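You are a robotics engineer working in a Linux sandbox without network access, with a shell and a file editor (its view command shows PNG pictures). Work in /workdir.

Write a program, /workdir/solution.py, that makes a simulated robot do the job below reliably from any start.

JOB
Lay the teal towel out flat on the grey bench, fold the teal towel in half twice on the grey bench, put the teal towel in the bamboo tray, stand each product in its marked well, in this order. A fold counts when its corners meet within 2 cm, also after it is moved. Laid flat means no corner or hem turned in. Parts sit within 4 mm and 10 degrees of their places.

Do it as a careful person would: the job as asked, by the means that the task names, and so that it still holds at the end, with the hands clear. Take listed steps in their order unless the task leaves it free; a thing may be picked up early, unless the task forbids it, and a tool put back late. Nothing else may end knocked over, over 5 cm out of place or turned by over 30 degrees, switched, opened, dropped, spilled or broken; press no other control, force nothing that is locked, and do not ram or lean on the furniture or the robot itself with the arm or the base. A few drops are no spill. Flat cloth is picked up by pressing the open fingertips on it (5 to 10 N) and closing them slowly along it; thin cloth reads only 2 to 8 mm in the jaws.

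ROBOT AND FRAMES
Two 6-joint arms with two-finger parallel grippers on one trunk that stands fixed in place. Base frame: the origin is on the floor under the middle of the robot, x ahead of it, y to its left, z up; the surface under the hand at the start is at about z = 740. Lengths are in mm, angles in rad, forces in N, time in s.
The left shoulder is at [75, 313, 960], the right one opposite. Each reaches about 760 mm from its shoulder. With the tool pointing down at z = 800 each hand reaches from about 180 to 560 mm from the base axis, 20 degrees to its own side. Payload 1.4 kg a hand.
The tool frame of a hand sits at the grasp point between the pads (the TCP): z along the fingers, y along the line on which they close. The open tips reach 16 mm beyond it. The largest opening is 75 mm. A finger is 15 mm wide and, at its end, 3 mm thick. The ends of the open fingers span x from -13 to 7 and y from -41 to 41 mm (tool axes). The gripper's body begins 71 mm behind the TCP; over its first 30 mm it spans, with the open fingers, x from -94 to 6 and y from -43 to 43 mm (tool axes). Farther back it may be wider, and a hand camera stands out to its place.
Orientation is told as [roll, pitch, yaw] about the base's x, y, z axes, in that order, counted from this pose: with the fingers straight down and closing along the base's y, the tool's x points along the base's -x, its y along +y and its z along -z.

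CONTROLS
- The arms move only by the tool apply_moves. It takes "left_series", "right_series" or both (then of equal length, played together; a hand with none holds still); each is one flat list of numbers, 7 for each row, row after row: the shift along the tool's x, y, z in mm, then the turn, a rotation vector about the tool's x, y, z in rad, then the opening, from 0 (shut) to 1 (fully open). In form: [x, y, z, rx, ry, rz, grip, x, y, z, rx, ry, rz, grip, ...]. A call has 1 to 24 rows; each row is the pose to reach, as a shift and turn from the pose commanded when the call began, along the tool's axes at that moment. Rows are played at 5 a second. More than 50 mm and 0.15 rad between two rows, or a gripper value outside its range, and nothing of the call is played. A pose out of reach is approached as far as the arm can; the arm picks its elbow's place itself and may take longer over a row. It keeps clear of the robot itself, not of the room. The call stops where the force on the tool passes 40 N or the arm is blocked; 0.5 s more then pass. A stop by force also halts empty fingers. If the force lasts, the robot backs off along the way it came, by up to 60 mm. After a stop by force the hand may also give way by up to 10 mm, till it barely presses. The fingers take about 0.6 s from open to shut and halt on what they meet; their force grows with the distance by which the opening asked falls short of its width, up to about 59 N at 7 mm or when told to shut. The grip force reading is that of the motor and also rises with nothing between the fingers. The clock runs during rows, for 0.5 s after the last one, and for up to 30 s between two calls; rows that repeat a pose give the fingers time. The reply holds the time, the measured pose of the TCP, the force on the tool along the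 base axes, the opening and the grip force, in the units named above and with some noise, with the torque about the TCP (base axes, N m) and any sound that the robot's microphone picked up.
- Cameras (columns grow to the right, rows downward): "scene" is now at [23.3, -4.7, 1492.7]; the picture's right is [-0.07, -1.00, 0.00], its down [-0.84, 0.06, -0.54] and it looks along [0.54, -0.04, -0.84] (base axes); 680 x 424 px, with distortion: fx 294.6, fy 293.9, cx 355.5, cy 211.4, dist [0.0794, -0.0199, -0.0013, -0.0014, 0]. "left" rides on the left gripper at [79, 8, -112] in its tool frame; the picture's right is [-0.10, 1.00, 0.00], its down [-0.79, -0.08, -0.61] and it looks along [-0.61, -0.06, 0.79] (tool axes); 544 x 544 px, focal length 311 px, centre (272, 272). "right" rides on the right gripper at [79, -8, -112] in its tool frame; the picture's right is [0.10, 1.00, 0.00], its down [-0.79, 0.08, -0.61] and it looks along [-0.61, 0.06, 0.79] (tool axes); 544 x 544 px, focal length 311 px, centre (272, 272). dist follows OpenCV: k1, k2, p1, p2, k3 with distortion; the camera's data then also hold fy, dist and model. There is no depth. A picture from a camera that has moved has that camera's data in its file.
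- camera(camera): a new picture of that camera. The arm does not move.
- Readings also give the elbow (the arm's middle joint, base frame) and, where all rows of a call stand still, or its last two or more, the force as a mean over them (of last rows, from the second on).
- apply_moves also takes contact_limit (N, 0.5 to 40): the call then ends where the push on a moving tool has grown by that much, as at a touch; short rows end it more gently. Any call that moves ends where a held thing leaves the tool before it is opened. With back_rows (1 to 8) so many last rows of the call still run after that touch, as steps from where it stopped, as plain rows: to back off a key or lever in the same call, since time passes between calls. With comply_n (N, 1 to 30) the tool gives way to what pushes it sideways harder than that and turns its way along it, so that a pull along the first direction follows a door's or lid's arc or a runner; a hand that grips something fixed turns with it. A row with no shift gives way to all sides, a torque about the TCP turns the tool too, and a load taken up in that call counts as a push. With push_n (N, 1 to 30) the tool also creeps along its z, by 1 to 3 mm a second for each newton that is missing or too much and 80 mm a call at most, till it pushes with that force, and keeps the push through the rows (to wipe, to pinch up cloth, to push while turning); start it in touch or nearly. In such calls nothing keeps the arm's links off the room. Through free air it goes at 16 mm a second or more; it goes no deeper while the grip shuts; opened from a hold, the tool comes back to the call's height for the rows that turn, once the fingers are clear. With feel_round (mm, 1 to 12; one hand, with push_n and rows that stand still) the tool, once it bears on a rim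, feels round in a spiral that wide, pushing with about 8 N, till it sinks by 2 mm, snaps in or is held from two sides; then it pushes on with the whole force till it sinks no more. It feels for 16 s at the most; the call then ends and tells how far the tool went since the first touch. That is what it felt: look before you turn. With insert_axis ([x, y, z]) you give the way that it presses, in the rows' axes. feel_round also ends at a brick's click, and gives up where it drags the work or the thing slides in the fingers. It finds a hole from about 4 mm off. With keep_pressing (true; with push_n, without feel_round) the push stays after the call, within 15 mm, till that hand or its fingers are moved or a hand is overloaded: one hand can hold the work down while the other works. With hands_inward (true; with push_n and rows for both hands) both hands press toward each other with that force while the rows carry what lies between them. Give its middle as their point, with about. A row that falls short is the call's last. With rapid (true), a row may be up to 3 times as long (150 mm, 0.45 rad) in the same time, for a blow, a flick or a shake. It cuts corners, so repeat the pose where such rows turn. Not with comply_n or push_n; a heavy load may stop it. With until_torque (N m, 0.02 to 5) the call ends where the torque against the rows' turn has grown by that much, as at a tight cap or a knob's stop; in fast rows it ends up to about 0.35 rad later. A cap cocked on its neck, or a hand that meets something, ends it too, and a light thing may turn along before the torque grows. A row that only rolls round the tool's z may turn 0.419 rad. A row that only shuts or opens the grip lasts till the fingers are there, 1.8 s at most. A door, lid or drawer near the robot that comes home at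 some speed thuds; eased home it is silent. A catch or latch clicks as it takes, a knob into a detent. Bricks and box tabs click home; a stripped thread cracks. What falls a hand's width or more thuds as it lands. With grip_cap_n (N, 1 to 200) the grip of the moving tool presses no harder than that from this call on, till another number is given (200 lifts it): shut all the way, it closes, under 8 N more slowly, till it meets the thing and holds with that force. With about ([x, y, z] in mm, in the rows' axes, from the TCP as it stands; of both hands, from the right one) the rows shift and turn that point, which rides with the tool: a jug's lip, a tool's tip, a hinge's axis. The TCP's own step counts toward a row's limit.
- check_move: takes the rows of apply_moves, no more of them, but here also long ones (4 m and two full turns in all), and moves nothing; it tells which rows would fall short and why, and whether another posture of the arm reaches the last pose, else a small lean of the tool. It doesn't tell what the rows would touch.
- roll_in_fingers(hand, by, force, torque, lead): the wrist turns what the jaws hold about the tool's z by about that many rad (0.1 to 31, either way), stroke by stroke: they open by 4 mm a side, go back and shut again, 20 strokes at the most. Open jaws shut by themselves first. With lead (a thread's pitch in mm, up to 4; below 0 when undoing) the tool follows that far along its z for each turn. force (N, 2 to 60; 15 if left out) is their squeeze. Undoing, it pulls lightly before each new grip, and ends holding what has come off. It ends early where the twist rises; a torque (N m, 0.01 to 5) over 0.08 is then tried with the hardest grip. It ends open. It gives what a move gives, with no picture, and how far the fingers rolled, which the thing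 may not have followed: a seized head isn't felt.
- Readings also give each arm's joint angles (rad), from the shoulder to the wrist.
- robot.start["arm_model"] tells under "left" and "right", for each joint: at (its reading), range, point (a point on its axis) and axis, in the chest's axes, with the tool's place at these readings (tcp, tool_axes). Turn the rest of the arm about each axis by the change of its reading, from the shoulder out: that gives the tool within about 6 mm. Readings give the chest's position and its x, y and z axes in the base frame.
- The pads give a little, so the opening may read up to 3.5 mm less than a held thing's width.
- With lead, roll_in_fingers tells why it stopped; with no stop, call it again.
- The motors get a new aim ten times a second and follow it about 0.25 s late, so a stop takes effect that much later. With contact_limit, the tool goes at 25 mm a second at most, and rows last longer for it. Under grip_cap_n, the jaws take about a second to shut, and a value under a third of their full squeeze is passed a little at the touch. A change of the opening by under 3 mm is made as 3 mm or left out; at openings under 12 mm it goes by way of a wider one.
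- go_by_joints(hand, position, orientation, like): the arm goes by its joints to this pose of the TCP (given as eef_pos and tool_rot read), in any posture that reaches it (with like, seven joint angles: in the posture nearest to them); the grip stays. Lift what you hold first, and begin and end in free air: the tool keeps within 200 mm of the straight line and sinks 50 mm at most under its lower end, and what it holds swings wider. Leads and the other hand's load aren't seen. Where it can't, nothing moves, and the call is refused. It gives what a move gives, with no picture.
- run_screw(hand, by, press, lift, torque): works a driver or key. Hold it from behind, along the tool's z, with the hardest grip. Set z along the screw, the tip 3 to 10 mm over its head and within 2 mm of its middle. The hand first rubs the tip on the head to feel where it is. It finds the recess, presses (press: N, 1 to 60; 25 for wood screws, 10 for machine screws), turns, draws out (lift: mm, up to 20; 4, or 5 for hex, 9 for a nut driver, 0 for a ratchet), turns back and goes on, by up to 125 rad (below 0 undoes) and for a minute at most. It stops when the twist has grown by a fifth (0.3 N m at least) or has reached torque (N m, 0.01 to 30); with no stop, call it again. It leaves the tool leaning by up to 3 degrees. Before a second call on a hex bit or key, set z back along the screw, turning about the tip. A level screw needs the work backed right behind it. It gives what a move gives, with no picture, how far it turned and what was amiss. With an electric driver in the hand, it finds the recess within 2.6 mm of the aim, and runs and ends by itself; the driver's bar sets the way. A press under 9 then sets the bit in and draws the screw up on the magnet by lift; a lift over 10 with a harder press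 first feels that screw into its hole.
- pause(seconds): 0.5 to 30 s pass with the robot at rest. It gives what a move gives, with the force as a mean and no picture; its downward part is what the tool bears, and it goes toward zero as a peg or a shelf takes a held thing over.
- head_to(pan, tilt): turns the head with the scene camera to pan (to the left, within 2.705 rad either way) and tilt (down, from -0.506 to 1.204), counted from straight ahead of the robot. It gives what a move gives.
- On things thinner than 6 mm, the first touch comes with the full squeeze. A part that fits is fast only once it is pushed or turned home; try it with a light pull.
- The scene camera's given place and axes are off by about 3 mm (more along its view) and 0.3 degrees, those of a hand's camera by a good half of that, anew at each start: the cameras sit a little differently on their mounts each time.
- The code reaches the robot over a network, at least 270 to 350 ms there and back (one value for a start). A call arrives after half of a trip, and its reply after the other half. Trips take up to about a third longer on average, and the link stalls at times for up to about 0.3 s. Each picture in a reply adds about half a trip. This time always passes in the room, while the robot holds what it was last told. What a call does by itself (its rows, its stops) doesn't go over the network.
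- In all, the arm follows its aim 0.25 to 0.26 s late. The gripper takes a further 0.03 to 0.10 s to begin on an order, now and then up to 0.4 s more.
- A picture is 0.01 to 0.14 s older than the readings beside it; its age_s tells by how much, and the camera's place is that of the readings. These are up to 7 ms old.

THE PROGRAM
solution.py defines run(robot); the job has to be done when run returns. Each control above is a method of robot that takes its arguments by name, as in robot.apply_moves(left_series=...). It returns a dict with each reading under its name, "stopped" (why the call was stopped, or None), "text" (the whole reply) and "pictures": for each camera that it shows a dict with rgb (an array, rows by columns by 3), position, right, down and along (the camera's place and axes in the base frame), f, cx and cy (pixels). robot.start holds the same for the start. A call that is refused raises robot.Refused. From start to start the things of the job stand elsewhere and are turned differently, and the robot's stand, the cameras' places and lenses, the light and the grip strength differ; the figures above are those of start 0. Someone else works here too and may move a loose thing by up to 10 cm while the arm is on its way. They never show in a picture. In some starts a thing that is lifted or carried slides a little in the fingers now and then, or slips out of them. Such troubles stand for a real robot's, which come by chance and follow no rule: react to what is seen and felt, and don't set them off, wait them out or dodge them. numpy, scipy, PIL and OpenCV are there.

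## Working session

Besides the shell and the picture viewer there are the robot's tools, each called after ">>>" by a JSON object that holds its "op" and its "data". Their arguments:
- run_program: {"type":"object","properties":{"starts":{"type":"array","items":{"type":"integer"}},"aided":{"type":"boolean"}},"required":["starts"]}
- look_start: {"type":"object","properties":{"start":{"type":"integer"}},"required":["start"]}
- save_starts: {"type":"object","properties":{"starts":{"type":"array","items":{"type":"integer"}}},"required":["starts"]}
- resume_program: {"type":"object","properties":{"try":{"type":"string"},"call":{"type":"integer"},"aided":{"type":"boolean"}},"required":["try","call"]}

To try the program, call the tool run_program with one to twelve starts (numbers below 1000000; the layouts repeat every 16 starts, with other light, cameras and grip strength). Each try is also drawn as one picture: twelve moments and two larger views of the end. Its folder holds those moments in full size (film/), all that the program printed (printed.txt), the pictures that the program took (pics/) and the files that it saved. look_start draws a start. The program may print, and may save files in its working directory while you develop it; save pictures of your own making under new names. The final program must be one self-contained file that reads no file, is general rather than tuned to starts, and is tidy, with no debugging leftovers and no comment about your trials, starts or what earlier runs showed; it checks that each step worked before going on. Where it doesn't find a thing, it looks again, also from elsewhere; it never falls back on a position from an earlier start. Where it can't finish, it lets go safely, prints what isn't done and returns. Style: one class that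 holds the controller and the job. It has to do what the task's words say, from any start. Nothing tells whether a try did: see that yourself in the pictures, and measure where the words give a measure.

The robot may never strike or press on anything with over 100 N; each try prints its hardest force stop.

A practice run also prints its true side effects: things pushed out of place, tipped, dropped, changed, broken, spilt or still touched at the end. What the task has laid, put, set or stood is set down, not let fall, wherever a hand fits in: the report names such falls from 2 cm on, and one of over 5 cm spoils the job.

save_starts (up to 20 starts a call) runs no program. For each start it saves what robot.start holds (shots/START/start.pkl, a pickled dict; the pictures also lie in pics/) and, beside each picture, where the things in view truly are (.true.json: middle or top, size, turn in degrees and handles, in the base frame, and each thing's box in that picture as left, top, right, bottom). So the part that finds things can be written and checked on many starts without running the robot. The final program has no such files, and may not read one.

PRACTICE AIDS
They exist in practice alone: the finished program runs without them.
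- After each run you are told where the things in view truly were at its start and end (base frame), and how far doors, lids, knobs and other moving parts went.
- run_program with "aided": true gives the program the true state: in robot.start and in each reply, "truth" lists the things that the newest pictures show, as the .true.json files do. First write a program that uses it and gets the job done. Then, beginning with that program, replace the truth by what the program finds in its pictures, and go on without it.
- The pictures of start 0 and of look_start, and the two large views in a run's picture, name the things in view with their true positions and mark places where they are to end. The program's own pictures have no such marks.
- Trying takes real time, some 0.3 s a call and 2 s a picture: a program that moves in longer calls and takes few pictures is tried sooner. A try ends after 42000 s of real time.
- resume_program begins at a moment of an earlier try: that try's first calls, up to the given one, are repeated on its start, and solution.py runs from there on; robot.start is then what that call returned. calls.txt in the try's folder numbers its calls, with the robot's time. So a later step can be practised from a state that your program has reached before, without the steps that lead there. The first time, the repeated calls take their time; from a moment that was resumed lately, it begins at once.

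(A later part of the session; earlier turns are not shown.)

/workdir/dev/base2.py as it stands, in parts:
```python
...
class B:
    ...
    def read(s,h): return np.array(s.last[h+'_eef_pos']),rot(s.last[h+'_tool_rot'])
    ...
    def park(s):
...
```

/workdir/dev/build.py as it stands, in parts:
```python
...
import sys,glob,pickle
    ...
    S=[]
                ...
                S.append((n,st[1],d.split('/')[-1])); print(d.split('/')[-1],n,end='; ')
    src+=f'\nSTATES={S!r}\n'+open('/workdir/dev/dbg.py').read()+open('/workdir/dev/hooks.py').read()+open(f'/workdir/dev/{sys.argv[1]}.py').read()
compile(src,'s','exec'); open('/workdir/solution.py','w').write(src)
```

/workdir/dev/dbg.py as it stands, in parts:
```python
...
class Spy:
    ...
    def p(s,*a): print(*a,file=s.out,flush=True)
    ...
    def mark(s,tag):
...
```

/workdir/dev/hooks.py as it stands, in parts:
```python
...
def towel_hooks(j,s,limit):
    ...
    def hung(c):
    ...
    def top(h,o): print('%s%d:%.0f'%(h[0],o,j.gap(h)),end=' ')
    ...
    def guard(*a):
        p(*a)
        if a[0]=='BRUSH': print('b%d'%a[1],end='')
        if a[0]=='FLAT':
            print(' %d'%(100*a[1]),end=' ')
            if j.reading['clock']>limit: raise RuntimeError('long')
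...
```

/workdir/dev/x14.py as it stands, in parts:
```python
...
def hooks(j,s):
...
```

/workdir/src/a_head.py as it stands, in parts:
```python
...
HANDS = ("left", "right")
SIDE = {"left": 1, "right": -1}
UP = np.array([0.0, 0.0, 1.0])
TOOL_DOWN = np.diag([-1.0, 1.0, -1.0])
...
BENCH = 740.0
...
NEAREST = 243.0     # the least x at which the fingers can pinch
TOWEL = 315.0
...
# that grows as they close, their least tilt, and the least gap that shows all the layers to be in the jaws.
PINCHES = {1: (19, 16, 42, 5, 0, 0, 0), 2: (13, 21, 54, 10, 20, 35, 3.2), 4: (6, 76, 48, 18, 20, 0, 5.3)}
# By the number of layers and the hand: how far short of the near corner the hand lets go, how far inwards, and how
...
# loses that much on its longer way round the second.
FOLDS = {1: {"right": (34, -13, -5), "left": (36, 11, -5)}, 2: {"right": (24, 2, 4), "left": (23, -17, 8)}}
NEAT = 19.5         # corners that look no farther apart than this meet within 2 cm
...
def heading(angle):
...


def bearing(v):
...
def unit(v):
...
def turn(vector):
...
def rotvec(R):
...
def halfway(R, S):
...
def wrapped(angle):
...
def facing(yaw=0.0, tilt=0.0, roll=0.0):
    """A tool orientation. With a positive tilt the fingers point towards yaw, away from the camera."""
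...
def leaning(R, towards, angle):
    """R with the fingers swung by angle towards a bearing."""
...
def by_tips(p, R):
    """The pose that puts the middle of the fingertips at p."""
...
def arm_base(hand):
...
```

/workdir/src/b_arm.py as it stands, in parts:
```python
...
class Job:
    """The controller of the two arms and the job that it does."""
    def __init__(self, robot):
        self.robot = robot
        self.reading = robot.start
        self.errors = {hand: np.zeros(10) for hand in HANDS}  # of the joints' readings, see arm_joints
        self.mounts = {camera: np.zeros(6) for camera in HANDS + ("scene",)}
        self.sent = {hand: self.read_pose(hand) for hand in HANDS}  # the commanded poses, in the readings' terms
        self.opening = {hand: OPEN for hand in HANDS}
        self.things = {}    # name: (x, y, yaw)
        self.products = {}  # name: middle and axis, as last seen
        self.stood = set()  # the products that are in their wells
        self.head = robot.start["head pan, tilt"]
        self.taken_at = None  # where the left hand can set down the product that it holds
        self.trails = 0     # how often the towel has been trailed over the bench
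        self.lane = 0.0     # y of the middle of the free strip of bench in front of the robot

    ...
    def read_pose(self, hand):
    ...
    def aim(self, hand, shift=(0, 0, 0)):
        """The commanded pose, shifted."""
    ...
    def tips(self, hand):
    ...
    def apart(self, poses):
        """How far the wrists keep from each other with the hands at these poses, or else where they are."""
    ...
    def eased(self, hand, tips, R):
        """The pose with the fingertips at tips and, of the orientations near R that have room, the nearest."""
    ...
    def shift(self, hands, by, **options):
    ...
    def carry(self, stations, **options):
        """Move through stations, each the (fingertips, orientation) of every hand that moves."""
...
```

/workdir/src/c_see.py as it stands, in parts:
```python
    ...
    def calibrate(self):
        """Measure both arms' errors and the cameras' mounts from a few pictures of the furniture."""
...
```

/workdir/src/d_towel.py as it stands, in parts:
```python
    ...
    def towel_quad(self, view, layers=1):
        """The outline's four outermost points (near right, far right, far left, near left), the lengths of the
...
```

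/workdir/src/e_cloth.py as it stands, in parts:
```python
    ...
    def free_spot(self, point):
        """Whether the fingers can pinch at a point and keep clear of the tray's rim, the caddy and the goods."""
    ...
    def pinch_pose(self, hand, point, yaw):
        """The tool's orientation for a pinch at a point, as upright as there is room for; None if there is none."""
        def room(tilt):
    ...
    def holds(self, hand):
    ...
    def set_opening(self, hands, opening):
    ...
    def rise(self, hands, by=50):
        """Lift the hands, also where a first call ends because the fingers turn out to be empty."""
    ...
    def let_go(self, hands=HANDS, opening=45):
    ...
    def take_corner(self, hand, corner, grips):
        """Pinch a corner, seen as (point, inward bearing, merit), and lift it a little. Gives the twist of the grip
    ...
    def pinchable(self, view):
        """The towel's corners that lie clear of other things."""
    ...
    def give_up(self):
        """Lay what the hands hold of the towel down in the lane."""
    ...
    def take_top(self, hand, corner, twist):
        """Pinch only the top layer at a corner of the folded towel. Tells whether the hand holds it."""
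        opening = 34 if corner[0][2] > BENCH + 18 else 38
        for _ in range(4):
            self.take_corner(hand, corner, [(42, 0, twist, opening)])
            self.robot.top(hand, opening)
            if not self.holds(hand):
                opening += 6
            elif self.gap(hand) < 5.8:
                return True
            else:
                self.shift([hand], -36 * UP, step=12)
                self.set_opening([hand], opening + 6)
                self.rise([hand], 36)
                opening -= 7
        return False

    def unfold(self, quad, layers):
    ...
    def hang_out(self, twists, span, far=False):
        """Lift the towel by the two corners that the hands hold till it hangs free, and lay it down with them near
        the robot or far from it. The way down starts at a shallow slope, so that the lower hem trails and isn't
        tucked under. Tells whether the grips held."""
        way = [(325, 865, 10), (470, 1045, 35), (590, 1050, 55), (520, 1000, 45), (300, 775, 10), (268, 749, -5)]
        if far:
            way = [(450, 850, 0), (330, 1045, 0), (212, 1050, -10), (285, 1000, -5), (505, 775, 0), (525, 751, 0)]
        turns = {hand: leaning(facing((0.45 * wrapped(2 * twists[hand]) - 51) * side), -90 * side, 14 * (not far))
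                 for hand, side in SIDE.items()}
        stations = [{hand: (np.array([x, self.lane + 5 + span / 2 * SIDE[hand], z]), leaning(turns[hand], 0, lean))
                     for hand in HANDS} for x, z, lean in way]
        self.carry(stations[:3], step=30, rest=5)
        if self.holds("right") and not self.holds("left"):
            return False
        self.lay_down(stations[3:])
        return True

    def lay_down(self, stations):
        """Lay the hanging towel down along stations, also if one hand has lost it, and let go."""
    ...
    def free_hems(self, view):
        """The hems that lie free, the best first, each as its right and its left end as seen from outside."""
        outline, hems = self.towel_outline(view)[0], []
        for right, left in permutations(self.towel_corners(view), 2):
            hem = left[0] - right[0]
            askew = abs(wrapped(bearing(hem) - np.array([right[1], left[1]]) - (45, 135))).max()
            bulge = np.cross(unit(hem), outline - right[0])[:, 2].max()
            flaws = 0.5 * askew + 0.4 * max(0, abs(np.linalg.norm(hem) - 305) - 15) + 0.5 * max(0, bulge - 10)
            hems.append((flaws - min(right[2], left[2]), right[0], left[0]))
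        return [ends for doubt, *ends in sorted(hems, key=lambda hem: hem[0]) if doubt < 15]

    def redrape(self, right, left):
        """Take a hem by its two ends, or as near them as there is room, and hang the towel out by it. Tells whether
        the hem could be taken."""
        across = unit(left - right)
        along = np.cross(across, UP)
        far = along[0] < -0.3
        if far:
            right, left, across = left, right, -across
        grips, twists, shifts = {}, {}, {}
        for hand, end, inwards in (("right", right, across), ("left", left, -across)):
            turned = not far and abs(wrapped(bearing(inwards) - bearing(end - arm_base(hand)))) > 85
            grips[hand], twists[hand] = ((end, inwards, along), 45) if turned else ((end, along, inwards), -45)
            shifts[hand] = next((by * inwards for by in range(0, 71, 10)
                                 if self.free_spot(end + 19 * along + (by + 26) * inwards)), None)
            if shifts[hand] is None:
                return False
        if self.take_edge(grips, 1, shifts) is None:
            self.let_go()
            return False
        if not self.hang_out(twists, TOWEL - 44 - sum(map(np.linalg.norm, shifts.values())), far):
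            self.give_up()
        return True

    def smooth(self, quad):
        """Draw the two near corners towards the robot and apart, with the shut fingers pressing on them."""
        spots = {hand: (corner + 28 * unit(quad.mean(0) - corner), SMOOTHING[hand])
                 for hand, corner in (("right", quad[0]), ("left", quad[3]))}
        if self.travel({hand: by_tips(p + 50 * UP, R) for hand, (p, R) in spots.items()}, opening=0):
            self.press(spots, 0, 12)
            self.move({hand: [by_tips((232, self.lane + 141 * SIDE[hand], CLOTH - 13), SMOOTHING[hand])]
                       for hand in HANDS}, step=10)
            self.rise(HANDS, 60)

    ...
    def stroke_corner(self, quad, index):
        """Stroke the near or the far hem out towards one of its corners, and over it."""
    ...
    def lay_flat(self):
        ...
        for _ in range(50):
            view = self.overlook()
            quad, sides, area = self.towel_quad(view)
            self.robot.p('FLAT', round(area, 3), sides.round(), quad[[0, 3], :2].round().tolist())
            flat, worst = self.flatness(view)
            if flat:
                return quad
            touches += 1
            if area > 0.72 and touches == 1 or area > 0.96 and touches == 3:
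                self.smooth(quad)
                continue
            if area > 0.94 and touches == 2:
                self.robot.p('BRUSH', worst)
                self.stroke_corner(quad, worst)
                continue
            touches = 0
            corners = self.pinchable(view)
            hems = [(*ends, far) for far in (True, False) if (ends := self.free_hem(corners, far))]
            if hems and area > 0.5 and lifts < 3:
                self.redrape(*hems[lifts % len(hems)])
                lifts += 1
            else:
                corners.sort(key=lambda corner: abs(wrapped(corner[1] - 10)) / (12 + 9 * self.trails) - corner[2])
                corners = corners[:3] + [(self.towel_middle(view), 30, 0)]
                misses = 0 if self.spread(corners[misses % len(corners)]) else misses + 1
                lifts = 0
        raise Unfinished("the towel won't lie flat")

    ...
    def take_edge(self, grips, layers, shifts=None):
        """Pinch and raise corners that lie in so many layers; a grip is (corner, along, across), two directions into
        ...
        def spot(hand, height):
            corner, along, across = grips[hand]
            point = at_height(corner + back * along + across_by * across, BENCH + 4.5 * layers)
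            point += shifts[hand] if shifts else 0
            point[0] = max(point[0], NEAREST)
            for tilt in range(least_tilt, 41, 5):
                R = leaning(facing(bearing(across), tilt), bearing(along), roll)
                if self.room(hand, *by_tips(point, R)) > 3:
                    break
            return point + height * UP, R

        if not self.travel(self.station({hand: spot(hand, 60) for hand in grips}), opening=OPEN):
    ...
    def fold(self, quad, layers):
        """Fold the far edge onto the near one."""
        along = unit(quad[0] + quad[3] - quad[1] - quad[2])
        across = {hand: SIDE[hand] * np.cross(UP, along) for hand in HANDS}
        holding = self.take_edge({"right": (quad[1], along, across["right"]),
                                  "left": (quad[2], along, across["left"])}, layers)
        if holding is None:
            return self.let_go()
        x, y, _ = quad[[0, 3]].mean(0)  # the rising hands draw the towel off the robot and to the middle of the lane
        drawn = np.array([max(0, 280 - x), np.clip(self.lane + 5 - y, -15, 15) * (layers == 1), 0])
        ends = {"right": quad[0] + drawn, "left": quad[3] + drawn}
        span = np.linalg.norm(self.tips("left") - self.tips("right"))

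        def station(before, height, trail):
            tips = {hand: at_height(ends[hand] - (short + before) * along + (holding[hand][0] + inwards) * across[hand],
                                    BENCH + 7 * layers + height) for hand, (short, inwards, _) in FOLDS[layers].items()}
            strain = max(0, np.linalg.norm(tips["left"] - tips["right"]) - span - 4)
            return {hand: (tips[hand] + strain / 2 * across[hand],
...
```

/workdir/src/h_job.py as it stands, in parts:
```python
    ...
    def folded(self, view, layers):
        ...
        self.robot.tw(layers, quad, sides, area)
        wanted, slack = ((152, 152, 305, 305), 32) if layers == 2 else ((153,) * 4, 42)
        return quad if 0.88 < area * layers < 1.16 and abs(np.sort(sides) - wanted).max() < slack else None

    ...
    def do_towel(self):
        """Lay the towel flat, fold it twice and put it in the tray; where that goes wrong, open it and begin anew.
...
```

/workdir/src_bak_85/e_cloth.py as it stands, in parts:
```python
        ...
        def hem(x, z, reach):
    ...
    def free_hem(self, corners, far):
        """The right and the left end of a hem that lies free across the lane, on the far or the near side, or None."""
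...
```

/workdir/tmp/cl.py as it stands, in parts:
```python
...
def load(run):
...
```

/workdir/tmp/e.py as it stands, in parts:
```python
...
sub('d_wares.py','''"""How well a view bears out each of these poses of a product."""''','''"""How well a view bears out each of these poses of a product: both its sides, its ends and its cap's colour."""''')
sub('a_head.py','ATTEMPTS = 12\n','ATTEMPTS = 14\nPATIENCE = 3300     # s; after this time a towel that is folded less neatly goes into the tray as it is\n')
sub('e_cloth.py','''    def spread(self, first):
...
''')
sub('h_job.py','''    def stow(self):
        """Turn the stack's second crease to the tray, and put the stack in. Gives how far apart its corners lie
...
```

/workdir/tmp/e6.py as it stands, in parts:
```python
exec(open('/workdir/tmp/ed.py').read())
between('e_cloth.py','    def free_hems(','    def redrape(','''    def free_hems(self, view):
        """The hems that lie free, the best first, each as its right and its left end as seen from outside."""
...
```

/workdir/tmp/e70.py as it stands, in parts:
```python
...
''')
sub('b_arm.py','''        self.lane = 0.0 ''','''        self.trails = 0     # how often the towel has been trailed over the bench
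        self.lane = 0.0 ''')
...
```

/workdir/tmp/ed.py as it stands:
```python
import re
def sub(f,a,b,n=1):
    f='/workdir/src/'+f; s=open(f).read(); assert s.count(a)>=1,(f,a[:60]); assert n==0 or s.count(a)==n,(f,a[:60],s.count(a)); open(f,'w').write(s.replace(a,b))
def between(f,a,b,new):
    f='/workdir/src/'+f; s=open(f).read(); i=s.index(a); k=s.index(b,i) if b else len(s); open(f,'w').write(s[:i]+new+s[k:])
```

View /workdir/tmp/a.png

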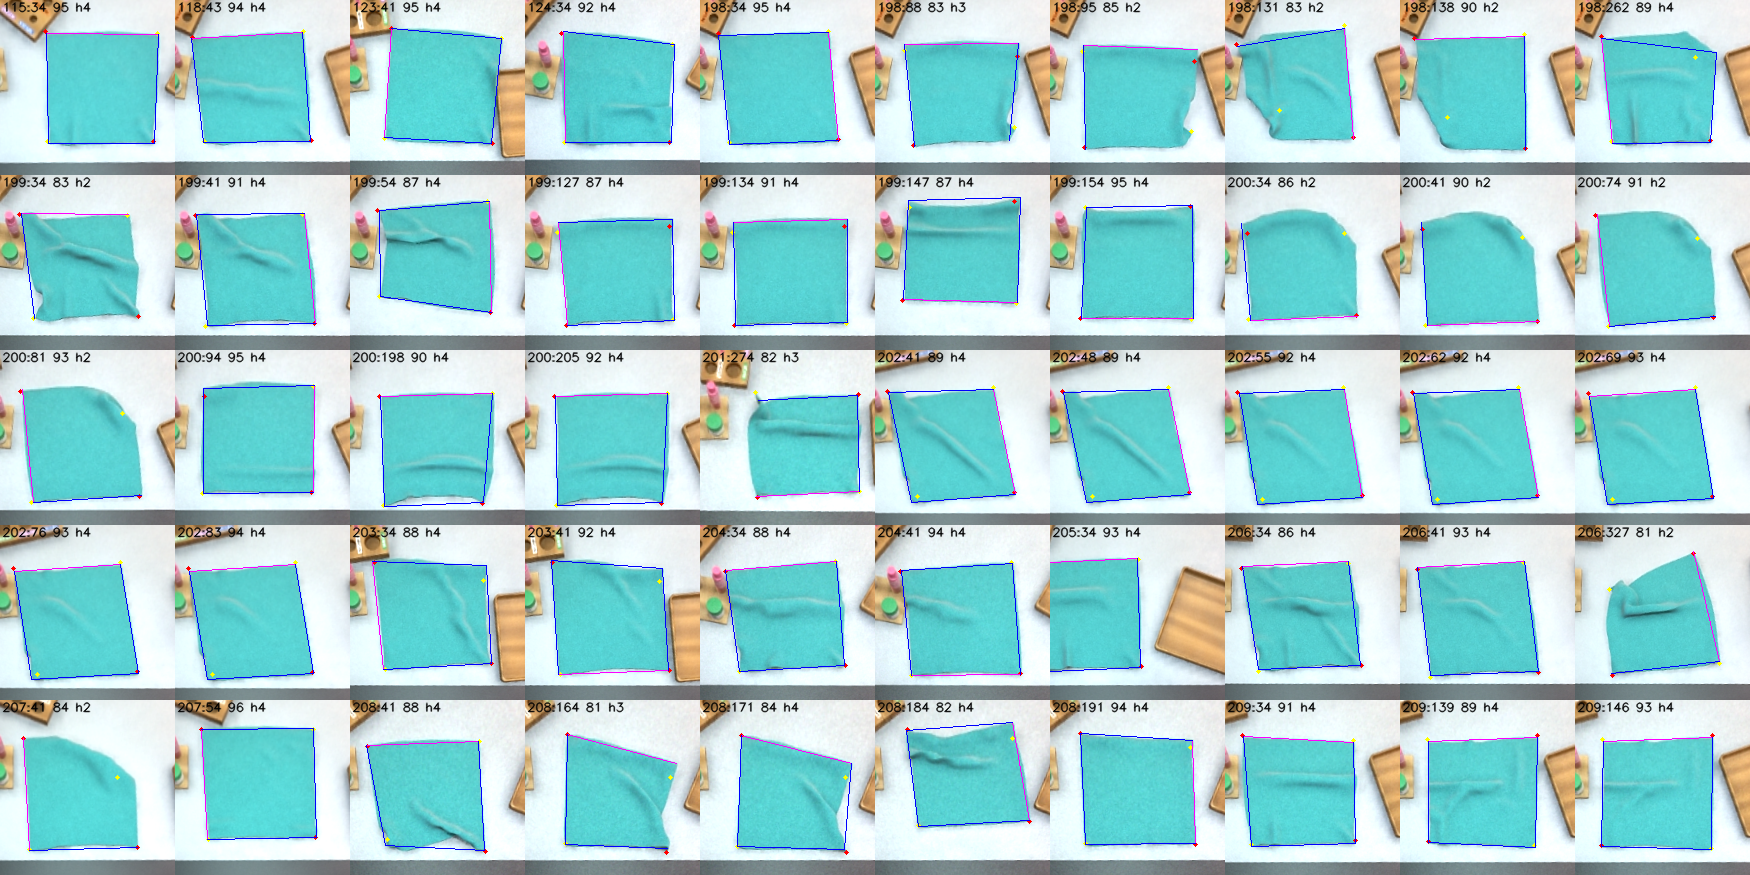

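```bash
cd /workdir; cat > tmp/e7.py <<'EOF'
exec(open('/workdir/tmp/ed.py').read())
sub('e_cloth.py','''        """The hems that lie free, the best first, each as its right and its left end as seen from outside."""''',
'''        """The hems that lie free, each as its right and its left end as seen from outside. The surest come first,
        and those that lie opposite the one by which the towel last hung."""''')
sub('e_cloth.py','''            hems.append((flaws - min(right[2], left[2]), right[0], left[0]))
        return [ends for doubt, *ends in sorted(hems, key=lambda hem: hem[0]) if doubt < 15]
''','''            doubt = flaws - min(right[2], left[2])
            if doubt < 15:
                hems.append((doubt + unit(hem)[1] * (-12 if self.hung_far else 12), right[0], left[0]))
        return [ends for _, *ends in sorted(hems, key=lambda hem: hem[0])]
''')
sub('e_cloth.py','''        self.lay_down(stations[3:])
        return True
''','''        self.lay_down(stations[3:])
        self.hung_far = far
        return True
''')
sub('b_arm.py','''        self.lane = 0.0 ''','''        self.hung_far = False  # whether the hem by which the towel last hung lies on the far side
        self.lane = 0.0 ''')
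sub('e_cloth.py','''            corners = self.pinchable(view)
            hems = [(*ends, far) for far in (True, False) if (ends := self.free_hem(corners, far))]
            if hems and area > 0.5 and lifts < 3:
                self.redrape(*hems[lifts % len(hems)])
                lifts += 1
            else:
                corners.sort(''','''            if lifts < 10 * (area - 0.4) and any(self.redrape(*hem) for hem in self.free_hems(view)):
                lifts += 1
            else:
                corners = self.pinchable(view)
                corners.sort(''')
sub('e_cloth.py','''        if not self.hang_out(twists, TOWEL - 44''','''        self.robot.p('DRAPE', bearing(along), twists, [np.linalg.norm(s) for s in shifts.values()])
        if not self.hang_out(twists, TOWEL - 44''')
sub('e_cloth.py','if area > 0.72 and touches == 1','if area > 0.8 and touches == 1')
sub('e_cloth.py','''        opening = 34 if corner[0][2] > BENCH + 18 else 38
        for _ in range(4):
            self.take_corner(hand, corner, [(42, 0, twist, opening)])
            self.robot.top(hand, opening)
            if not self.holds(hand):
                opening += 6
            elif self.gap(hand) < 5.8:
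                return True
            else:
                self.shift([hand], -36 * UP, step=12)
                self.set_opening([hand], opening + 6)
                self.rise([hand], 36)
                opening -= 7
        return False
''','''        opening = 38 if corner[0][2] > BENCH + 18 else 41
        for _ in range(5):
            self.take_corner(hand, corner, [(42, 0, twist, opening)])
            self.robot.top(hand, opening)
            gap = self.gap(hand) * self.holds(hand)
            if 2.5 < gap < 5.8:
                return True
            if gap:
                self.shift([hand], -36 * UP, step=12)
                self.set_opening([hand], opening + 6)
                self.rise([hand], 36)
            opening += 5 if gap < 4 else -7
        return False
''')
sub('h_job.py','((152, 152, 305, 305), 32)','((152, 152, 305, 305), 50)')
sub('e_cloth.py','np.clip(self.lane + 5 - y, -15, 15)','np.clip(self.lane + 8 - y, -18, 18)')
sub('a_head.py','2: (13, 21, 54, 10, 20, 35, 3.2)','2: (17, 21, 56, 10, 20, 35, 3.6)')
sub('a_head.py','{1: {"right": (34, -13, -5), "left": (36, 11, -5)}, 2: {"right": (24, 2, 4), "left": (23, -17, 8)}}','{1: {"right": (32, -11, -5), "left": (36, 8, -5)}, 2: {"right": (27, 2, 4), "left": (25, -16, 8)}}')
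EOF
python3 tmp/e7.py; sed -n '/def take_edge/,/def fold/p' src/e_cloth.py | head -5; grep -h -E "take_edge/fold|^W |look/fold" runs/085_start207/out.txt | cut -c1-200 | sed -n 17,40p
```

```text
    def take_edge(self, grips, layers, shifts=None):
        """Pinch and raise corners that lie in so many layers; a grip is (corner, along, across), two directions into
        the cloth, and the fingers close along the first. With shifts of the places to pinch, the towel needn't lie
        flat. Gives each hand's way across and its tilt, or None."""
        back, across_by, opening, roll, more_roll, least_tilt, least_gap = PINCHES[layers]
82 cam scene look/overlook/fold_twice [[289, -212, 743], [295, -225, 763], [294, 88, 750], [301, 104, 746]] 763.0 0.53
93 cam scene look/overlook/fold_twice [[210, -31, 743], [196, -38, 762], [499, -25, 749], [514, -32, 746]] 762.0 0.52
95 cam right look/take_edge/fold [[210, -31, 743], [196, -38, 762], [499, -25, 749], [514, -32, 746]] 762.0 0.52
96 cam left look/take_edge/fold [[210, -31, 743], [196, -38, 762], [499, -25, 749], [514, -32, 746]] 762.0 0.52
99 237.4 pinch/take_edge/fold l tips [481.1 -62.  750.3] err [ 7.8 -8.3 15.5] [-2.9 -1.4  0.2] F [2.8, -1.3, 2.0] gap 4.1
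99 237.4 pinch/take_edge/fold r tips [ 490.7 -139.4  757.7] err [ 8.9  5.5 23.1] [ 2.  -1.5 -1.1] F [1.0, 0.0, 6.6] gap 4.3
103 cam left look/fold/fold_twice [[278, -31, 743], [264, -37, 763], [359, -40, 833], [360, -45, 821]] 838.0 0.3
104 cam right look/fold/fold_twice [[278, -31, 743], [264, -37, 763], [359, -40, 833], [360, -45, 821]] 838.0 0.3
W left [259.2 -36.3 748. ] None [ 99. -26.  70.] [32. 40.]
W right [ 264.5 -183.8  748. ] None [97. 38. 76.] [27. 35.]
106 cam left look/fold/fold_twice [[277, -30, 743], [263, -33, 755], [298, -37, 805], [304, -42, 792]] 809.0 0.28
107 cam right look/fold/fold_twice [[277, -30, 743], [263, -33, 755], [298, -37, 805], [303, -42, 792]] 809.0 0.28
W left [263.7 -36.3 748. ] None [ 41. -24.  41.] [32. 40.]
W right [ 267.2 -187.   748. ] None [41. 43. 44.] [27. 35.]
109 cam left look/fold/fold_twice [[278, -30, 743], [264, -32, 750], [283, -44, 783], [290, -49, 773]] 783.0 0.27
110 cam right look/fold/fold_twice [[278, -30, 743], [264, -32, 750], [283, -44, 783], [290, -49, 773]] 783.0 0.27
W left [265.2 -31.5 748. ] None [ 24. -35.  18.] [32. 40.]
W right [ 265.9 -191.5  748. ] None [25. 46. 10.] [27. 35.]
115 cam scene look/overlook/fold_twice [[284, -25, 743], [269, -28, 747], [269, -33, 753], [284, -42, 762]] 774.0 0.27
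217 cam right look/take_edge/fold [[225, 96, 743], [537, 96, 757], [545, -213, 743], [234, -222, 743]] 757.0 1.0
218 cam left look/take_edge/fold [[225, 96, 743], [537, 96, 757], [545, -213, 743], [234, -222, 743]] 757.0 1.0
221 550.0 pinch/take_edge/fold l tips [512.   83.7 742.5] err [15.5 -2.3 12.6] [-0.6 -3.   0.1] F [1.3, 0.8, 4.1] gap 3.9
221 550.0 pinch/take_edge/fold r tips [ 527.  -196.2  744.7] err [10.   1.5 14.9] [-0.1 -2.5 -0. ] F [-0.2, -0.2, 6.0] gap 3.9
225 cam left look/fold/fold_twice [[290, 96, 743], [377, 72, 838], [374, -222, 809], [285, -219, 743]] 838.0 0.51
```

```bash
cd /workdir; python3 - <<'EOF'
s=open('dev/hooks.py').read()
s=s.replace("        if a[0]=='BRUSH'","        if a[0]=='DRAPE': print('D%d:%.0f,%.0f'%(a[1],j.gap('left'),j.gap('right'))+'s'*int(sum(a[3])>0),end='')\n        if a[0]=='FOLDGAP': print('g%.0f,%.0f'%(j.gap('left'),j.gap('right')),end='')\n        if a[0]=='BRUSH'")
open('dev/hooks.py','w').write(s)
exec(open('/workdir/tmp/ed.py').read())
sub('e_cloth.py',"        x, y, _ = quad[[0, 3]].mean(0)  #","        if layers == 2: self.robot.p('FOLDGAP')\n        x, y, _ = quad[[0, 3]].mean(0)  #")
EOF
cat > tmp/mock.py <<'EOF'
exec(open('/workdir/tmp/fl.py').read().split("if __name")[0])
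S=pickle.load(open('/workdir/tmp/states.pkl','rb')); st,_=pickle.load(open('/workdir/runs/085_start204/log.pkl','rb'))
class Mock:
    Refused=KeyError
    def __init__(s): s.start=st; s.log=[]
    def __getattr__(s,n): return lambda *a,**k: s.log.append((n,a))
    def apply_moves(s,**k):
        j=s.j; r=dict(j.reading,stopped=None,text=''); P={}
        for h in HANDS:
            if h+'_series' in k:
                rows=np.array(k[h+'_series']).reshape(-1,7); p0,R0=j.read_pose(h); prev=np.zeros(7)
                for w in rows:
                    assert np.linalg.norm(w[:3]-prev[:3])<=50 and np.linalg.norm(rotvec(turn(w[3:6]).T@turn(prev[3:6])))<=0.15 and 0<=w[6]<=1; prev=w
                P[h]=[(p0+R0@w[:3],R0@turn(w[3:6])) for w in rows]; p,R=P[h][-1]
                r[h+'_eef_pos']=p; r[h+'_tool_rot']=Rotation.from_matrix(R@TOOL_DOWN.T).as_euler('xyz'); r[h+'_finger_gap']=max(4.2,75*rows[-1,6])
        f=sys._getframe(1); w=[]
        while f: w.append(f.f_code.co_name); f=f.f_back
        w=[x for x in w if x not in('play','move','carry')][0]
        for i in range(0,len(rows),2):
            s.room.append(min((j.room(h,*P[h][i]),w,h,P[h][i][0].round().tolist()) for h in P)); s.ap.append((j.apart({h:P[h][i] for h in P}),w))
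        return r
def mock(v,things,lane):
    m=Mock(); j=m.j=Job(m); j.things,j.lane=things,lane; m.room=[]; m.ap=[]; j.park(); m.room=[]; m.ap=[]
    v=dict(v,rgb=v['rgb'].astype('f4'),clear=v['clear'].astype('f4')); j.look=lambda c:v
    return m,j,v
if __name__=='__main__':
  for x in S:
    if 'spread' in x[0]['where']: continue
    m,j,v=mock(*x); q,L,a=j.towel_quad(v)
    if not 0.4<a<0.93: continue
    H=j.free_hems(v); ok=[]
    for h in H:
        ok.append(j.redrape(*h))
        if ok[-1]: break
    d=[a for n,a in m.log if a[0]=='DRAPE']
    print(v['run'],v['n'],round(a,2),ok,*([round(d[0][1]),list(d[0][2].values()),np.round(d[0][3]),'room %.0f'%min(m.room)[0],*min(m.room)[1:],'apart %.0f'%min(m.ap)[0],min(m.ap)[1]] if d else []))
  for i in range(4): j.stroke_corner(q,np.int64(i))
EOF
time python3 tmp/mock.py
```

```text
113 62 0.42 []
113 90 0.45 [True] 124 [-45, -45] [0. 0.] room -10 pinch right [230.0, -149.0, 745.0] apart 29 hang_out
113 111 0.49 [True] -136 [-45, -45] [0. 0.] room 3 travel right [469.0, -115.0, 912.0] apart 30 hang_out
124 34 0.92 [True] 174 [-45, -45] [0. 0.] room 3 press left [529.0, 69.0, 772.0] apart 37 lay_down
198 88 0.83 [True] -179 [-45, -45] [10.  0.] room 3 travel left [493.0, 86.0, 912.0] apart 46 rise
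198 95 0.86 [True] 178 [-45, -45] [10.  0.] room 4 travel right [482.0, -203.0, 912.0] apart 46 lay_down
198 131 0.83 [True] 95 [45, -45] [0. 0.] room -28 press left [255.0, -163.0, 781.0] apart 88 hang_out
198 138 0.9 [True] -178 [-45, -45] [ 0. 10.] room 3 travel right [517.0, -150.0, 820.0] apart 46 rise
198 155 0.78 [True] 174 [-45, -45] [0. 0.] room 2 pinch left [568.0, 66.0, 742.0] apart 35 lay_down
198 262 0.9 [True] -84 [-45, 45] [0. 0.] room -28 press right [245.0, 59.0, 772.0] apart 89 hang_out
199 34 0.83 [True] 179 [-45, -45] [0. 0.] room 3 press left [512.0, 109.0, 774.0] apart 36 lay_down
199 41 0.92 [True] 96 [45, -45] [0. 0.] room -36 press left [235.0, -196.0, 781.0] apart 81 hang_out
199 54 0.88 [True] -176 [-45, -45] [0. 0.] room 3 press right [544.0, -196.0, 774.0] apart 36 lay_down
199 127 0.88 [True] -178 [-45, -45] [0. 0.] room 3 travel left [486.0, 74.0, 820.0] apart 36 lay_down
199 134 0.91 [True] -179 [-45, -45] [0. 0.] room 3 travel left [486.0, 75.0, 912.0] apart 36 lay_down
199 147 0.87 [True] 89 [45, -45] [0. 0.] room -9 press left [289.0, -198.0, 744.0] apart 88 hang_out
200 34 0.87 [False, True] 2 [-45, -45] [0. 0.] room 17 travel right [260.0, -470.0, 960.0] apart 69 press
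200 41 0.91 [True] -87 [-45, 45] [0. 0.] room -35 press right [234.0, 88.0, 744.0] apart 79 hang_out
200 74 0.92 [True] -84 [-45, 45] [0. 0.] room -33 press right [235.0, 67.0, 744.0] apart 95 hang_out
200 198 0.91 [True] -178 [-45, -45] [0. 0.] room 3 lay_down left [505.0, 81.0, 791.0] apart 35 lay_down
200 205 0.92 [True] -179 [-45, -45] [0. 0.] room 3 travel left [489.0, 81.0, 820.0] apart 35 lay_down
201 34 0.7 [True] 106 [45, 45] [0. 0.] room -59 travel left [259.0, -181.0, 911.0] apart 16 hang_out
201 87 0.62 [True] 112 [-45, -45] [0. 0.] room -19 pinch right [233.0, -252.0, 744.0] apart 58 hang_out
201 228 0.75 [True] -73 [-45, 45] [0. 0.] room -24 press right [236.0, -70.0, 773.0] apart 98 hang_out
201 235 0.76 [True] -72 [-45, 45] [0. 0.] room -24 press right [236.0, -93.0, 773.0] apart 76 hang_out
201 274 0.82 [True] -177 [-45, -45] [0. 0.] room 3 hang_out right [207.0, -252.0, 1065.0] apart 58 hang_out
202 34 0.75 [True] 178 [-45, -45] [ 0. 20.] room 4 travel right [507.0, -135.0, 820.0] apart 35 rise
202 41 0.89 [True] -178 [-45, -45] [ 0. 20.] room 4 travel left [502.0, 109.0, 820.0] apart 35 set_opening
202 48 0.89 [True] -178 [-45, -45] [ 0. 20.] room 3 travel left [502.0, 109.0, 820.0] apart 35 lay_down
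202 55 0.93 [True] 100 [45, -45] [0. 0.] room -37 press left [235.0, -188.0, 781.0] apart 73 hang_out
202 62 0.93 [True] -178 [-45, -45] [ 0. 20.] room 4 rise left [523.0, 71.0, 827.0] apart 35 rise
203 34 0.89 [True] 178 [-45, -45] [ 0. 30.] room 3 press left [517.0, 78.0, 774.0] apart 41 lay_down
203 41 0.93 [True] 176 [-45, -45] [ 0. 20.] room 4 lay_down left [505.0, 61.0, 791.0] apart 36 lay_down
203 105 0.47 [False]
203 126 0.76 [True] -113 [-45, -45] [0. 0.] room -16 pinch left [239.0, 52.0, 745.0] apart 36 lay_down
203 133 0.77 [True] -115 [-45, -45] [0. 0.] room -19 pinch left [231.0, 57.0, 745.0] apart 36 lay_down
203 187 0.6 [True] -99 [-45, 45] [0. 0.] room -30 press right [244.0, 30.0, 776.0] apart 77 hang_out
203 240 0.6 [True] -141 [-45, -45] [ 0. 20.] room 3 travel right [513.0, -65.0, 817.0] apart 36 lay_down
203 287 0.42 [True] -152 [-45, -45] [ 0. 40.] room 4 lay_down right [286.0, -184.0, 1016.0] apart 34 pinch
204 34 0.89 [True] -175 [-45, -45] [0. 0.] room 4 travel left [492.0, 94.0, 820.0] apart 37 lay_down
206 34 0.86 [True] -177 [-45, -45] [ 0. 10.] room 3 travel left [502.0, 110.0, 912.0] apart 44 rise
206 194 0.41 [True] 1 [-45, -45] [0. 0.] room 17 travel left [260.0, 470.0, 960.0] apart 70 press
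206 218 0.71 [True] -171 [-45, -45] [0. 0.] room 3 lay_down left [505.0, 81.0, 791.0] apart 35 lay_down
206 327 0.82 [True] 103 [45, -45] [0. 0.] room -21 press left [258.0, -204.0, 783.0] apart 97 hang_out
207 34 0.79 [True] -86 [-45, 45] [0. 0.] room -29 press right [246.0, 82.0, 772.0] apart 90 hang_out
207 41 0.85 [True] -87 [-45, 45] [0. 0.] room -35 press right [234.0, 81.0, 744.0] apart 95 hang_out
207 187 0.73 [True] 152 [-45, -45] [0. 0.] room 3 lay_down left [505.0, 80.0, 791.0] apart 35 lay_down
207 194 0.77 [True] 153 [-45, -45] [0. 0.] room 3 lay_down left [505.0, 80.0, 791.0] apart 35 lay_down
208 34 0.79 [True] 177 [-45, -45] [0. 0.] room 3 lay_down left [505.0, 81.0, 791.0] apart 35 lay_down
208 41 0.88 [True] -178 [-45, -45] [ 0. 10.] room 4 travel left [494.0, 108.0, 820.0] apart 41 rise
208 87 0.56 [True] -152 [-45, -45] [0. 0.] room 3 lay_down left [505.0, 80.0, 791.0] apart 31 hang_out
208 108 0.53 [True] -119 [-45, -45] [0. 0.] room -8 pinch left [244.0, 81.0, 745.0] apart 35 lay_down
208 164 0.82 [True] 165 [-45, -45] [0. 0.] room 3 lay_down left [505.0, 80.0, 791.0] apart 35 lay_down
208 171 0.85 [True] 165 [-45, -45] [0. 0.] room 3 lay_down left [505.0, 81.0, 791.0] apart 35 lay_down
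208 184 0.83 [True] -176 [-45, -45] [0. 0.] room 3 press right [555.0, -199.0, 772.0] apart 35 lay_down
209 34 0.91 [True] 177 [-45, -45] [0. 0.] room 3 press left [515.0, 117.0, 774.0] apart 39 hang_out
209 139 0.9 [True] -178 [-45, -45] [0. 0.] room 3 travel left [503.0, 89.0, 820.0] apart 39 hang_out
209 331 0.72 [True] 0 [-45, -45] [0. 0.] room 15 press right [242.0, -153.0, 753.0] apart 42 press
real	1m14.232s
user	1m13.560s
sys	0m2.952s
```

```bash
cd /workdir; cat > tmp/e7.py <<'EOF'
exec(open('/workdir/tmp/ed.py').read())
sub('e_cloth.py','''            for tilt in range(least_tilt, 41, 5):
                R = leaning(facing(bearing(across), tilt), bearing(along), roll)
                if self.room(hand, *by_tips(point, R)) > 3:
                    break
            return point + height * UP, R
''','''            turns = [leaning(facing(bearing(across), tilt), bearing(along), roll)
                     for tilt in sorted(range(least_tilt, 41, 5), key=abs)]
            return point + height * UP, max(turns, key=lambda R: min(self.room(hand, *by_tips(point, R)), 3))
''')
sub('a_head.py','{1: (19, 16, 42, 5, 0, 0, 0)','{1: (19, 16, 42, 5, 0, -30, 0)')
EOF
python3 tmp/e7.py; sed -i "s/    H=j.free_hems(v); ok=\[\]/    H=j.free_hems(v); ok=[]\n    if not H or abs(unit(H[0][1]-H[0][0])[1])>0.8: continue/" tmp/mock.py; python3 tmp/mock.py
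```

```text
113 90 0.45 [True] 124 [-45, -45] [0. 0.] room -1 rise right [234.0, -142.0, 760.0] apart 9 hang_out
113 111 0.49 [True] -136 [-45, -45] [0. 0.] room 3 travel right [469.0, -115.0, 912.0] apart 30 hang_out
198 131 0.83 [True] 95 [45, -45] [0. 0.] room 1 press left [263.0, -158.0, 774.0] apart 46 hang_out
198 262 0.9 [True] -84 [-45, 45] [0. 0.] room 2 rise right [257.0, 43.0, 760.0] apart 34 hang_out
199 41 0.92 [True] 96 [45, -45] [0. 0.] room -14 pinch left [240.0, -173.0, 746.0] apart 63 travel
199 147 0.87 [True] 89 [45, -45] [0. 0.] room -5 press left [290.0, -197.0, 745.0] apart 87 hang_out
200 34 0.87 [False, True] 2 [-45, -45] [0. 0.] room 17 travel right [260.0, -470.0, 960.0] apart 69 press
200 41 0.91 [True] -87 [-45, 45] [0. 0.] room 1 press right [246.0, 93.0, 774.0] apart 30 hang_out
200 74 0.92 [True] -84 [-45, 45] [0. 0.] room 3 travel left [510.0, 104.0, 820.0] apart 31 pinch
201 34 0.7 [True] 106 [45, 45] [0. 0.] room -34 press left [258.0, -234.0, 746.0] apart 21 hang_out
201 87 0.62 [True] 112 [-45, -45] [0. 0.] room -2 pinch right [237.0, -249.0, 746.0] apart 15 hang_out
201 228 0.75 [True] -73 [-45, 45] [0. 0.] room 3 travel left [492.0, 20.0, 820.0] apart 28 pinch
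201 235 0.76 [True] -72 [-45, 45] [0. 0.] room 3 rise right [250.0, -104.0, 759.0] apart 29 pinch
202 55 0.93 [True] 100 [45, -45] [0. 0.] room -5 pinch left [241.0, -166.0, 746.0] apart 30 hang_out
203 105 0.47 [False]
203 126 0.76 [True] -113 [-45, -45] [0. 0.] room -1 pinch left [243.0, 49.0, 746.0] apart -3 hang_out
203 133 0.77 [True] -115 [-45, -45] [0. 0.] room 2 pinch right [482.0, -63.0, 746.0] apart -16 hang_out
203 187 0.6 [True] -99 [-45, 45] [0. 0.] room 3 travel left [529.0, -7.0, 906.0] apart 28 hang_out
203 240 0.6 [True] -141 [-45, -45] [ 0. 20.] room 4 lay_down left [505.0, 61.0, 791.0] apart 36 set_opening
206 327 0.82 [True] 103 [45, -45] [0. 0.] room -7 pinch left [259.0, -185.0, 746.0] apart 60 hang_out
207 34 0.79 [True] -86 [-45, 45] [0. 0.] room 3 rise right [258.0, 66.0, 760.0] apart 36 pinch
207 41 0.85 [True] -87 [-45, 45] [0. 0.] room 3 rise right [247.0, 65.0, 759.0] apart 31 pinch
208 108 0.53 [True] -119 [-45, -45] [0. 0.] room -1 pinch left [248.0, 77.0, 746.0] apart 8 hang_out
```

```bash
cd /workdir; cat > tmp/e7.py <<'EOF'
exec(open('/workdir/tmp/ed.py').read())
between('e_cloth.py','    def redrape(','    def smooth(','''    def hem_grip(self, hand, end, along, inwards, twists):
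        """How a hand can take the end of a hem: a grip, its twist, and how far along the hem there is room for it."""
        for by, twist in product(range(0, 71, 10), twists):
            grip = (end, along, inwards) if twist < 0 else (end, inwards, along)
            point = np.maximum(end + 22 * along + (by + 22) * inwards, (NEAREST, -np.inf, 0))
            if self.free_spot(point) and self.pinch_pose(hand, point, bearing(grip[2])) is not None:
                return grip, twist, by * inwards
        return None

    def redrape(self, right, left):
        """Take a hem by its two ends, and hang the towel out by it. Tells whether the hem could be taken."""
        along = np.cross(unit(left - right), UP)
        for far in [False] * (along[0] > -0.3) + [True] * (along[0] < 0.2):
            ends = dict(zip(HANDS, (right, left) if far else (left, right)))
            ways = [self.hem_grip(hand, end, along, unit(left + right - 2 * end), [-45] if far else [-45, 45])
                    for hand, end in ends.items()]
            if all(ways):
                break
        else:
            return False
        grips, twists, shifts = (dict(zip(HANDS, column)) for column in zip(*ways))
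        if self.take_edge(grips, 1, shifts) is None:
            self.let_go()
            return False
        self.robot.p('DRAPE', bearing(along), twists, [np.linalg.norm(s) for s in shifts.values()], far)
        if not self.hang_out(twists, TOWEL - 46 - sum(map(np.linalg.norm, shifts.values())), far):
            self.give_up()
        return True

'''.replace("[False] * (along[0] > -0.3) + [True] * (along[0] < 0.2)","[False, True] if abs(along[0]) < 0.3 else [along[0] < 0]"))
sub('e_cloth.py','''        self.carry(stations[:3], step=30, rest=5)
''','''        middle = sum(self.tips(hand) + stations[0][hand][0] for hand in HANDS) / 4
        half = unit(unit(self.tips("left") - self.tips("right")) + heading(90)) * span / 2
        turning = {hand: (middle + side * half, halfway(self.aim(hand)[1], turns[hand])) for hand, side in SIDE.items()}
        self.carry([turning, *stations[:3]], step=30, rest=5)
''')
EOF
python3 tmp/e7.py; sed -i "s/np.round(d\[0\]\[3\]),/np.round(d[0][3]),d[0][4],/; s/>0.8: continue/>0.95: continue/" tmp/mock.py; time python3 tmp/mock.py
```

```text
113 90 0.45 [True] 124 [-45, -45] [0. 0.] True room -1 rise right [234.0, -142.0, 760.0] apart 37 hang_out
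113 111 0.49 [True] -136 [-45, -45] [0. 0.] True room 3 travel right [469.0, -115.0, 912.0] apart 39 lay_down
198 131 0.83 [True] 95 [-45, 45] [30.  0.] False room 2 hang_out left [285.0, -89.0, 794.0] apart 51 travel
198 262 0.9 [True] -84 [45, -45] [0. 0.] False room 2 rise right [257.0, 43.0, 760.0] apart 37 pinch
199 41 0.92 [False, True] -180 [-45, -45] [0. 0.] True room 3 press left [510.0, 107.0, 774.0] apart 41 lay_down
199 147 0.87 [True] 89 [-45, 45] [40.  0.] False room 3 travel left [326.0, -197.0, 846.0] apart 110 travel
200 34 0.87 [True] -85 [45, -45] [70.  0.] False room -1 press right [250.0, 99.0, 774.0] apart 21 pinch
200 41 0.91 [True] -87 [45, -45] [0. 0.] False room 1 press right [246.0, 93.0, 774.0] apart 30 pinch
200 74 0.92 [True] -84 [45, -45] [0. 0.] False room 3 travel left [510.0, 104.0, 820.0] apart 31 pinch
201 34 0.7 [False]
201 87 0.62 [False, True] -143 [-45, -45] [0. 0.] True room 3 hang_out right [207.0, -251.0, 1065.0] apart 51 hang_out
201 228 0.75 [True] -73 [45, -45] [0. 0.] False room 3 travel left [492.0, 20.0, 820.0] apart 28 pinch
201 235 0.76 [True] -72 [-45, -45] [0. 0.] False room -12 press right [241.0, -90.0, 753.0] apart 35 hang_out
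202 55 0.93 [True] 100 [-45, -45] [50.  0.] True room -10 pinch right [239.0, -167.0, 746.0] apart -13 press
203 105 0.47 [False]
203 126 0.76 [True] -113 [-45, -45] [ 0. 10.] True room -1 pinch left [243.0, 49.0, 746.0] apart 36 press
203 133 0.77 [True] -115 [-45, -45] [0. 0.] True room 2 pinch right [482.0, -63.0, 746.0] apart 31 hang_out
203 187 0.6 [True] -99 [45, -45] [10.  0.] False room 3 travel left [518.0, -6.0, 907.0] apart 36 travel
203 240 0.6 [True] -141 [-45, -45] [20.  0.] True room 3 lay_down left [505.0, 60.0, 791.0] apart 40 hang_out
203 287 0.42 [True] -152 [-45, -45] [40.  0.] True room 3 hang_out right [210.0, -184.0, 1065.0] apart 34 pinch
206 327 0.82 [False, True] 7 [-45, -45] [0. 0.] False room 17 press left [241.0, 66.0, 746.0] apart 44 press
207 34 0.79 [True] -86 [45, -45] [0. 0.] False room 3 rise right [258.0, 66.0, 760.0] apart 36 pinch
207 41 0.85 [True] -87 [45, -45] [0. 0.] False room 3 rise right [247.0, 65.0, 759.0] apart 31 pinch
207 187 0.73 [False, True] -106 [45, -45] [0. 0.] False room 1 pinch right [241.0, 48.0, 746.0] apart 37 travel
207 194 0.77 [False, True] -108 [-45, -45] [ 0. 30.] True room -8 pinch left [236.0, 58.0, 746.0] apart 31 hang_out
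208 87 0.56 [True] -152 [-45, -45] [0. 0.] True room 3 lay_down left [505.0, 79.0, 791.0] apart 40 lay_down
208 108 0.53 [True] -119 [-45, -45] [0. 0.] True room -1 pinch left [248.0, 77.0, 746.0] apart 31 hang_out
real	0m59.663s
user	0m59.325s
sys	0m2.225s
```

```bash
cd /workdir; cat > tmp/e7.py <<'EOF'
exec(open('/workdir/tmp/ed.py').read())
between('e_cloth.py','    def hem_grip(','    def redrape(','''    def hem_grip(self, hand, end, along, inwards, far):
        """How a hand can take the end of a hem: a grip, its twist, and how far along the hem there is room for it."""
        turned = not far and abs(wrapped(bearing(inwards) - bearing(end - arm_base(hand)))) > 85
        grip, twist = ((end, inwards, along), 45) if turned else ((end, along, inwards), -45)
        for by in range(0, 71, 10):
            point = np.maximum(end + 22 * along + (by + 22) * inwards, (NEAREST, -np.inf, 0))
            poses = (self.eased(hand, point, facing(bearing(grip[2]), tilt)) for tilt in (0, -25))
            if self.free_spot(point) and any(self.room(hand, *pose) > 2 for pose in poses):
                return grip, twist, by * inwards
        return None

''')
sub('e_cloth.py','''            ways = [self.hem_grip(hand, end, along, unit(left + right - 2 * end), [-45] if far else [-45, 45])
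                    for hand, end in ends.items()]''','''            ways = [self.hem_grip(hand, end, along, unit(left + right - 2 * end), far) for hand, end in ends.items()]''')
sub('e_cloth.py','doubt + unit(hem)[1] * (-12 if self.hung_far else 12)','doubt + unit(hem) @ (6 * np.sign(hem[0]), -12 if self.hung_far else 12, 0)')
sub('e_cloth.py','''            doubt = flaws - min(right[2], left[2])
            if doubt < 15:
                hems.append((doubt + unit(hem) @ (6 * np.sign(hem[0]), -12 if self.hung_far else 12, 0), right[0], left[0]))
''','''            doubt, (ahead, across, _) = flaws - min(right[2], left[2]), unit(hem)
            if doubt < 15:
                hems.append((doubt + 6 * abs(ahead) + across * (-12 if self.hung_far else 12), right[0], left[0]))
''')
EOF
python3 tmp/e7.py; time python3 tmp/mock.py | cut -c1-150; cat > dev/x32.py <<'EOF'
def main(j,s):
    towel_hooks(j,s,700)
    j.calibrate(); s.mark('cal')
    print(j.do_towel(),int(j.reading['clock']),end=' '); s.mark('stowed')
EOF
python3 dev/build.py x32
```

```text
113 90 0.45 [True] 124 [-45, -45] [0. 0.] True room -1 rise right [234.0, -142.0, 760.0] apart 37 hang_out
113 111 0.49 [True] -136 [-45, -45] [0. 0.] True room 3 travel right [469.0, -115.0, 912.0] apart 39 lay_down
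198 131 0.83 [True] 95 [-45, 45] [0. 0.] False room 1 press left [263.0, -158.0, 774.0] apart 50 travel
198 262 0.9 [True] -84 [45, -45] [0. 0.] False room 2 rise right [257.0, 43.0, 760.0] apart 37 pinch
200 41 0.91 [True] -87 [45, -45] [0. 0.] False room 1 press right [246.0, 93.0, 774.0] apart 30 pinch
200 74 0.92 [True] -84 [45, -45] [0. 0.] False room 3 travel left [510.0, 104.0, 820.0] apart 31 pinch
201 34 0.7 [True] 106 [-45, -45] [0. 0.] True room -4 pinch right [248.0, -224.0, 746.0] apart 32 hang_out
201 87 0.62 [True] 112 [-45, -45] [0. 0.] True room -2 pinch right [237.0, -249.0, 746.0] apart 38 pinch
201 228 0.75 [True] -73 [45, -45] [0. 0.] False room 3 travel left [492.0, 20.0, 820.0] apart 28 pinch
201 235 0.76 [True] -72 [45, -45] [0. 0.] False room 3 rise right [250.0, -104.0, 759.0] apart 29 pinch
203 105 0.47 [False]
203 126 0.76 [True] -113 [-45, -45] [0. 0.] True room -1 pinch left [243.0, 49.0, 746.0] apart 41 press
203 133 0.77 [True] -115 [-45, -45] [0. 0.] True room 2 pinch right [482.0, -63.0, 746.0] apart 31 hang_out
203 187 0.6 [True] -99 [45, -45] [0. 0.] False room 3 travel left [529.0, -7.0, 906.0] apart 41 travel
203 240 0.6 [True] -141 [-45, -45] [20.  0.] True room 3 lay_down left [505.0, 60.0, 791.0] apart 40 hang_out
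203 287 0.42 [True] -152 [-45, -45] [40.  0.] True room 3 hang_out right [210.0, -184.0, 1065.0] apart 34 pinch
206 327 0.82 [True] 103 [-45, 45] [0. 0.] False room -7 pinch left [259.0, -185.0, 746.0] apart 83 travel
207 34 0.79 [True] -86 [45, -45] [0. 0.] False room 3 rise right [258.0, 66.0, 760.0] apart 36 pinch
207 41 0.85 [True] -87 [45, -45] [0. 0.] False room 3 rise right [247.0, 65.0, 759.0] apart 31 pinch
207 187 0.73 [True] 152 [-45, -45] [0. 0.] True room 3 lay_down left [505.0, 79.0, 791.0] apart 40 lay_down
207 194 0.77 [True] 153 [-45, -45] [0. 0.] True room 3 lay_down left [505.0, 79.0, 791.0] apart 40 lay_down
208 87 0.56 [True] -152 [-45, -45] [0. 0.] True room 3 lay_down left [505.0, 79.0, 791.0] apart 40 lay_down
208 108 0.53 [True] -119 [-45, -45] [0. 0.] True room -1 pinch left [248.0, 77.0, 746.0] apart 31 hang_out
real	0m45.664s
user	0m45.703s
sys	0m1.779s
```

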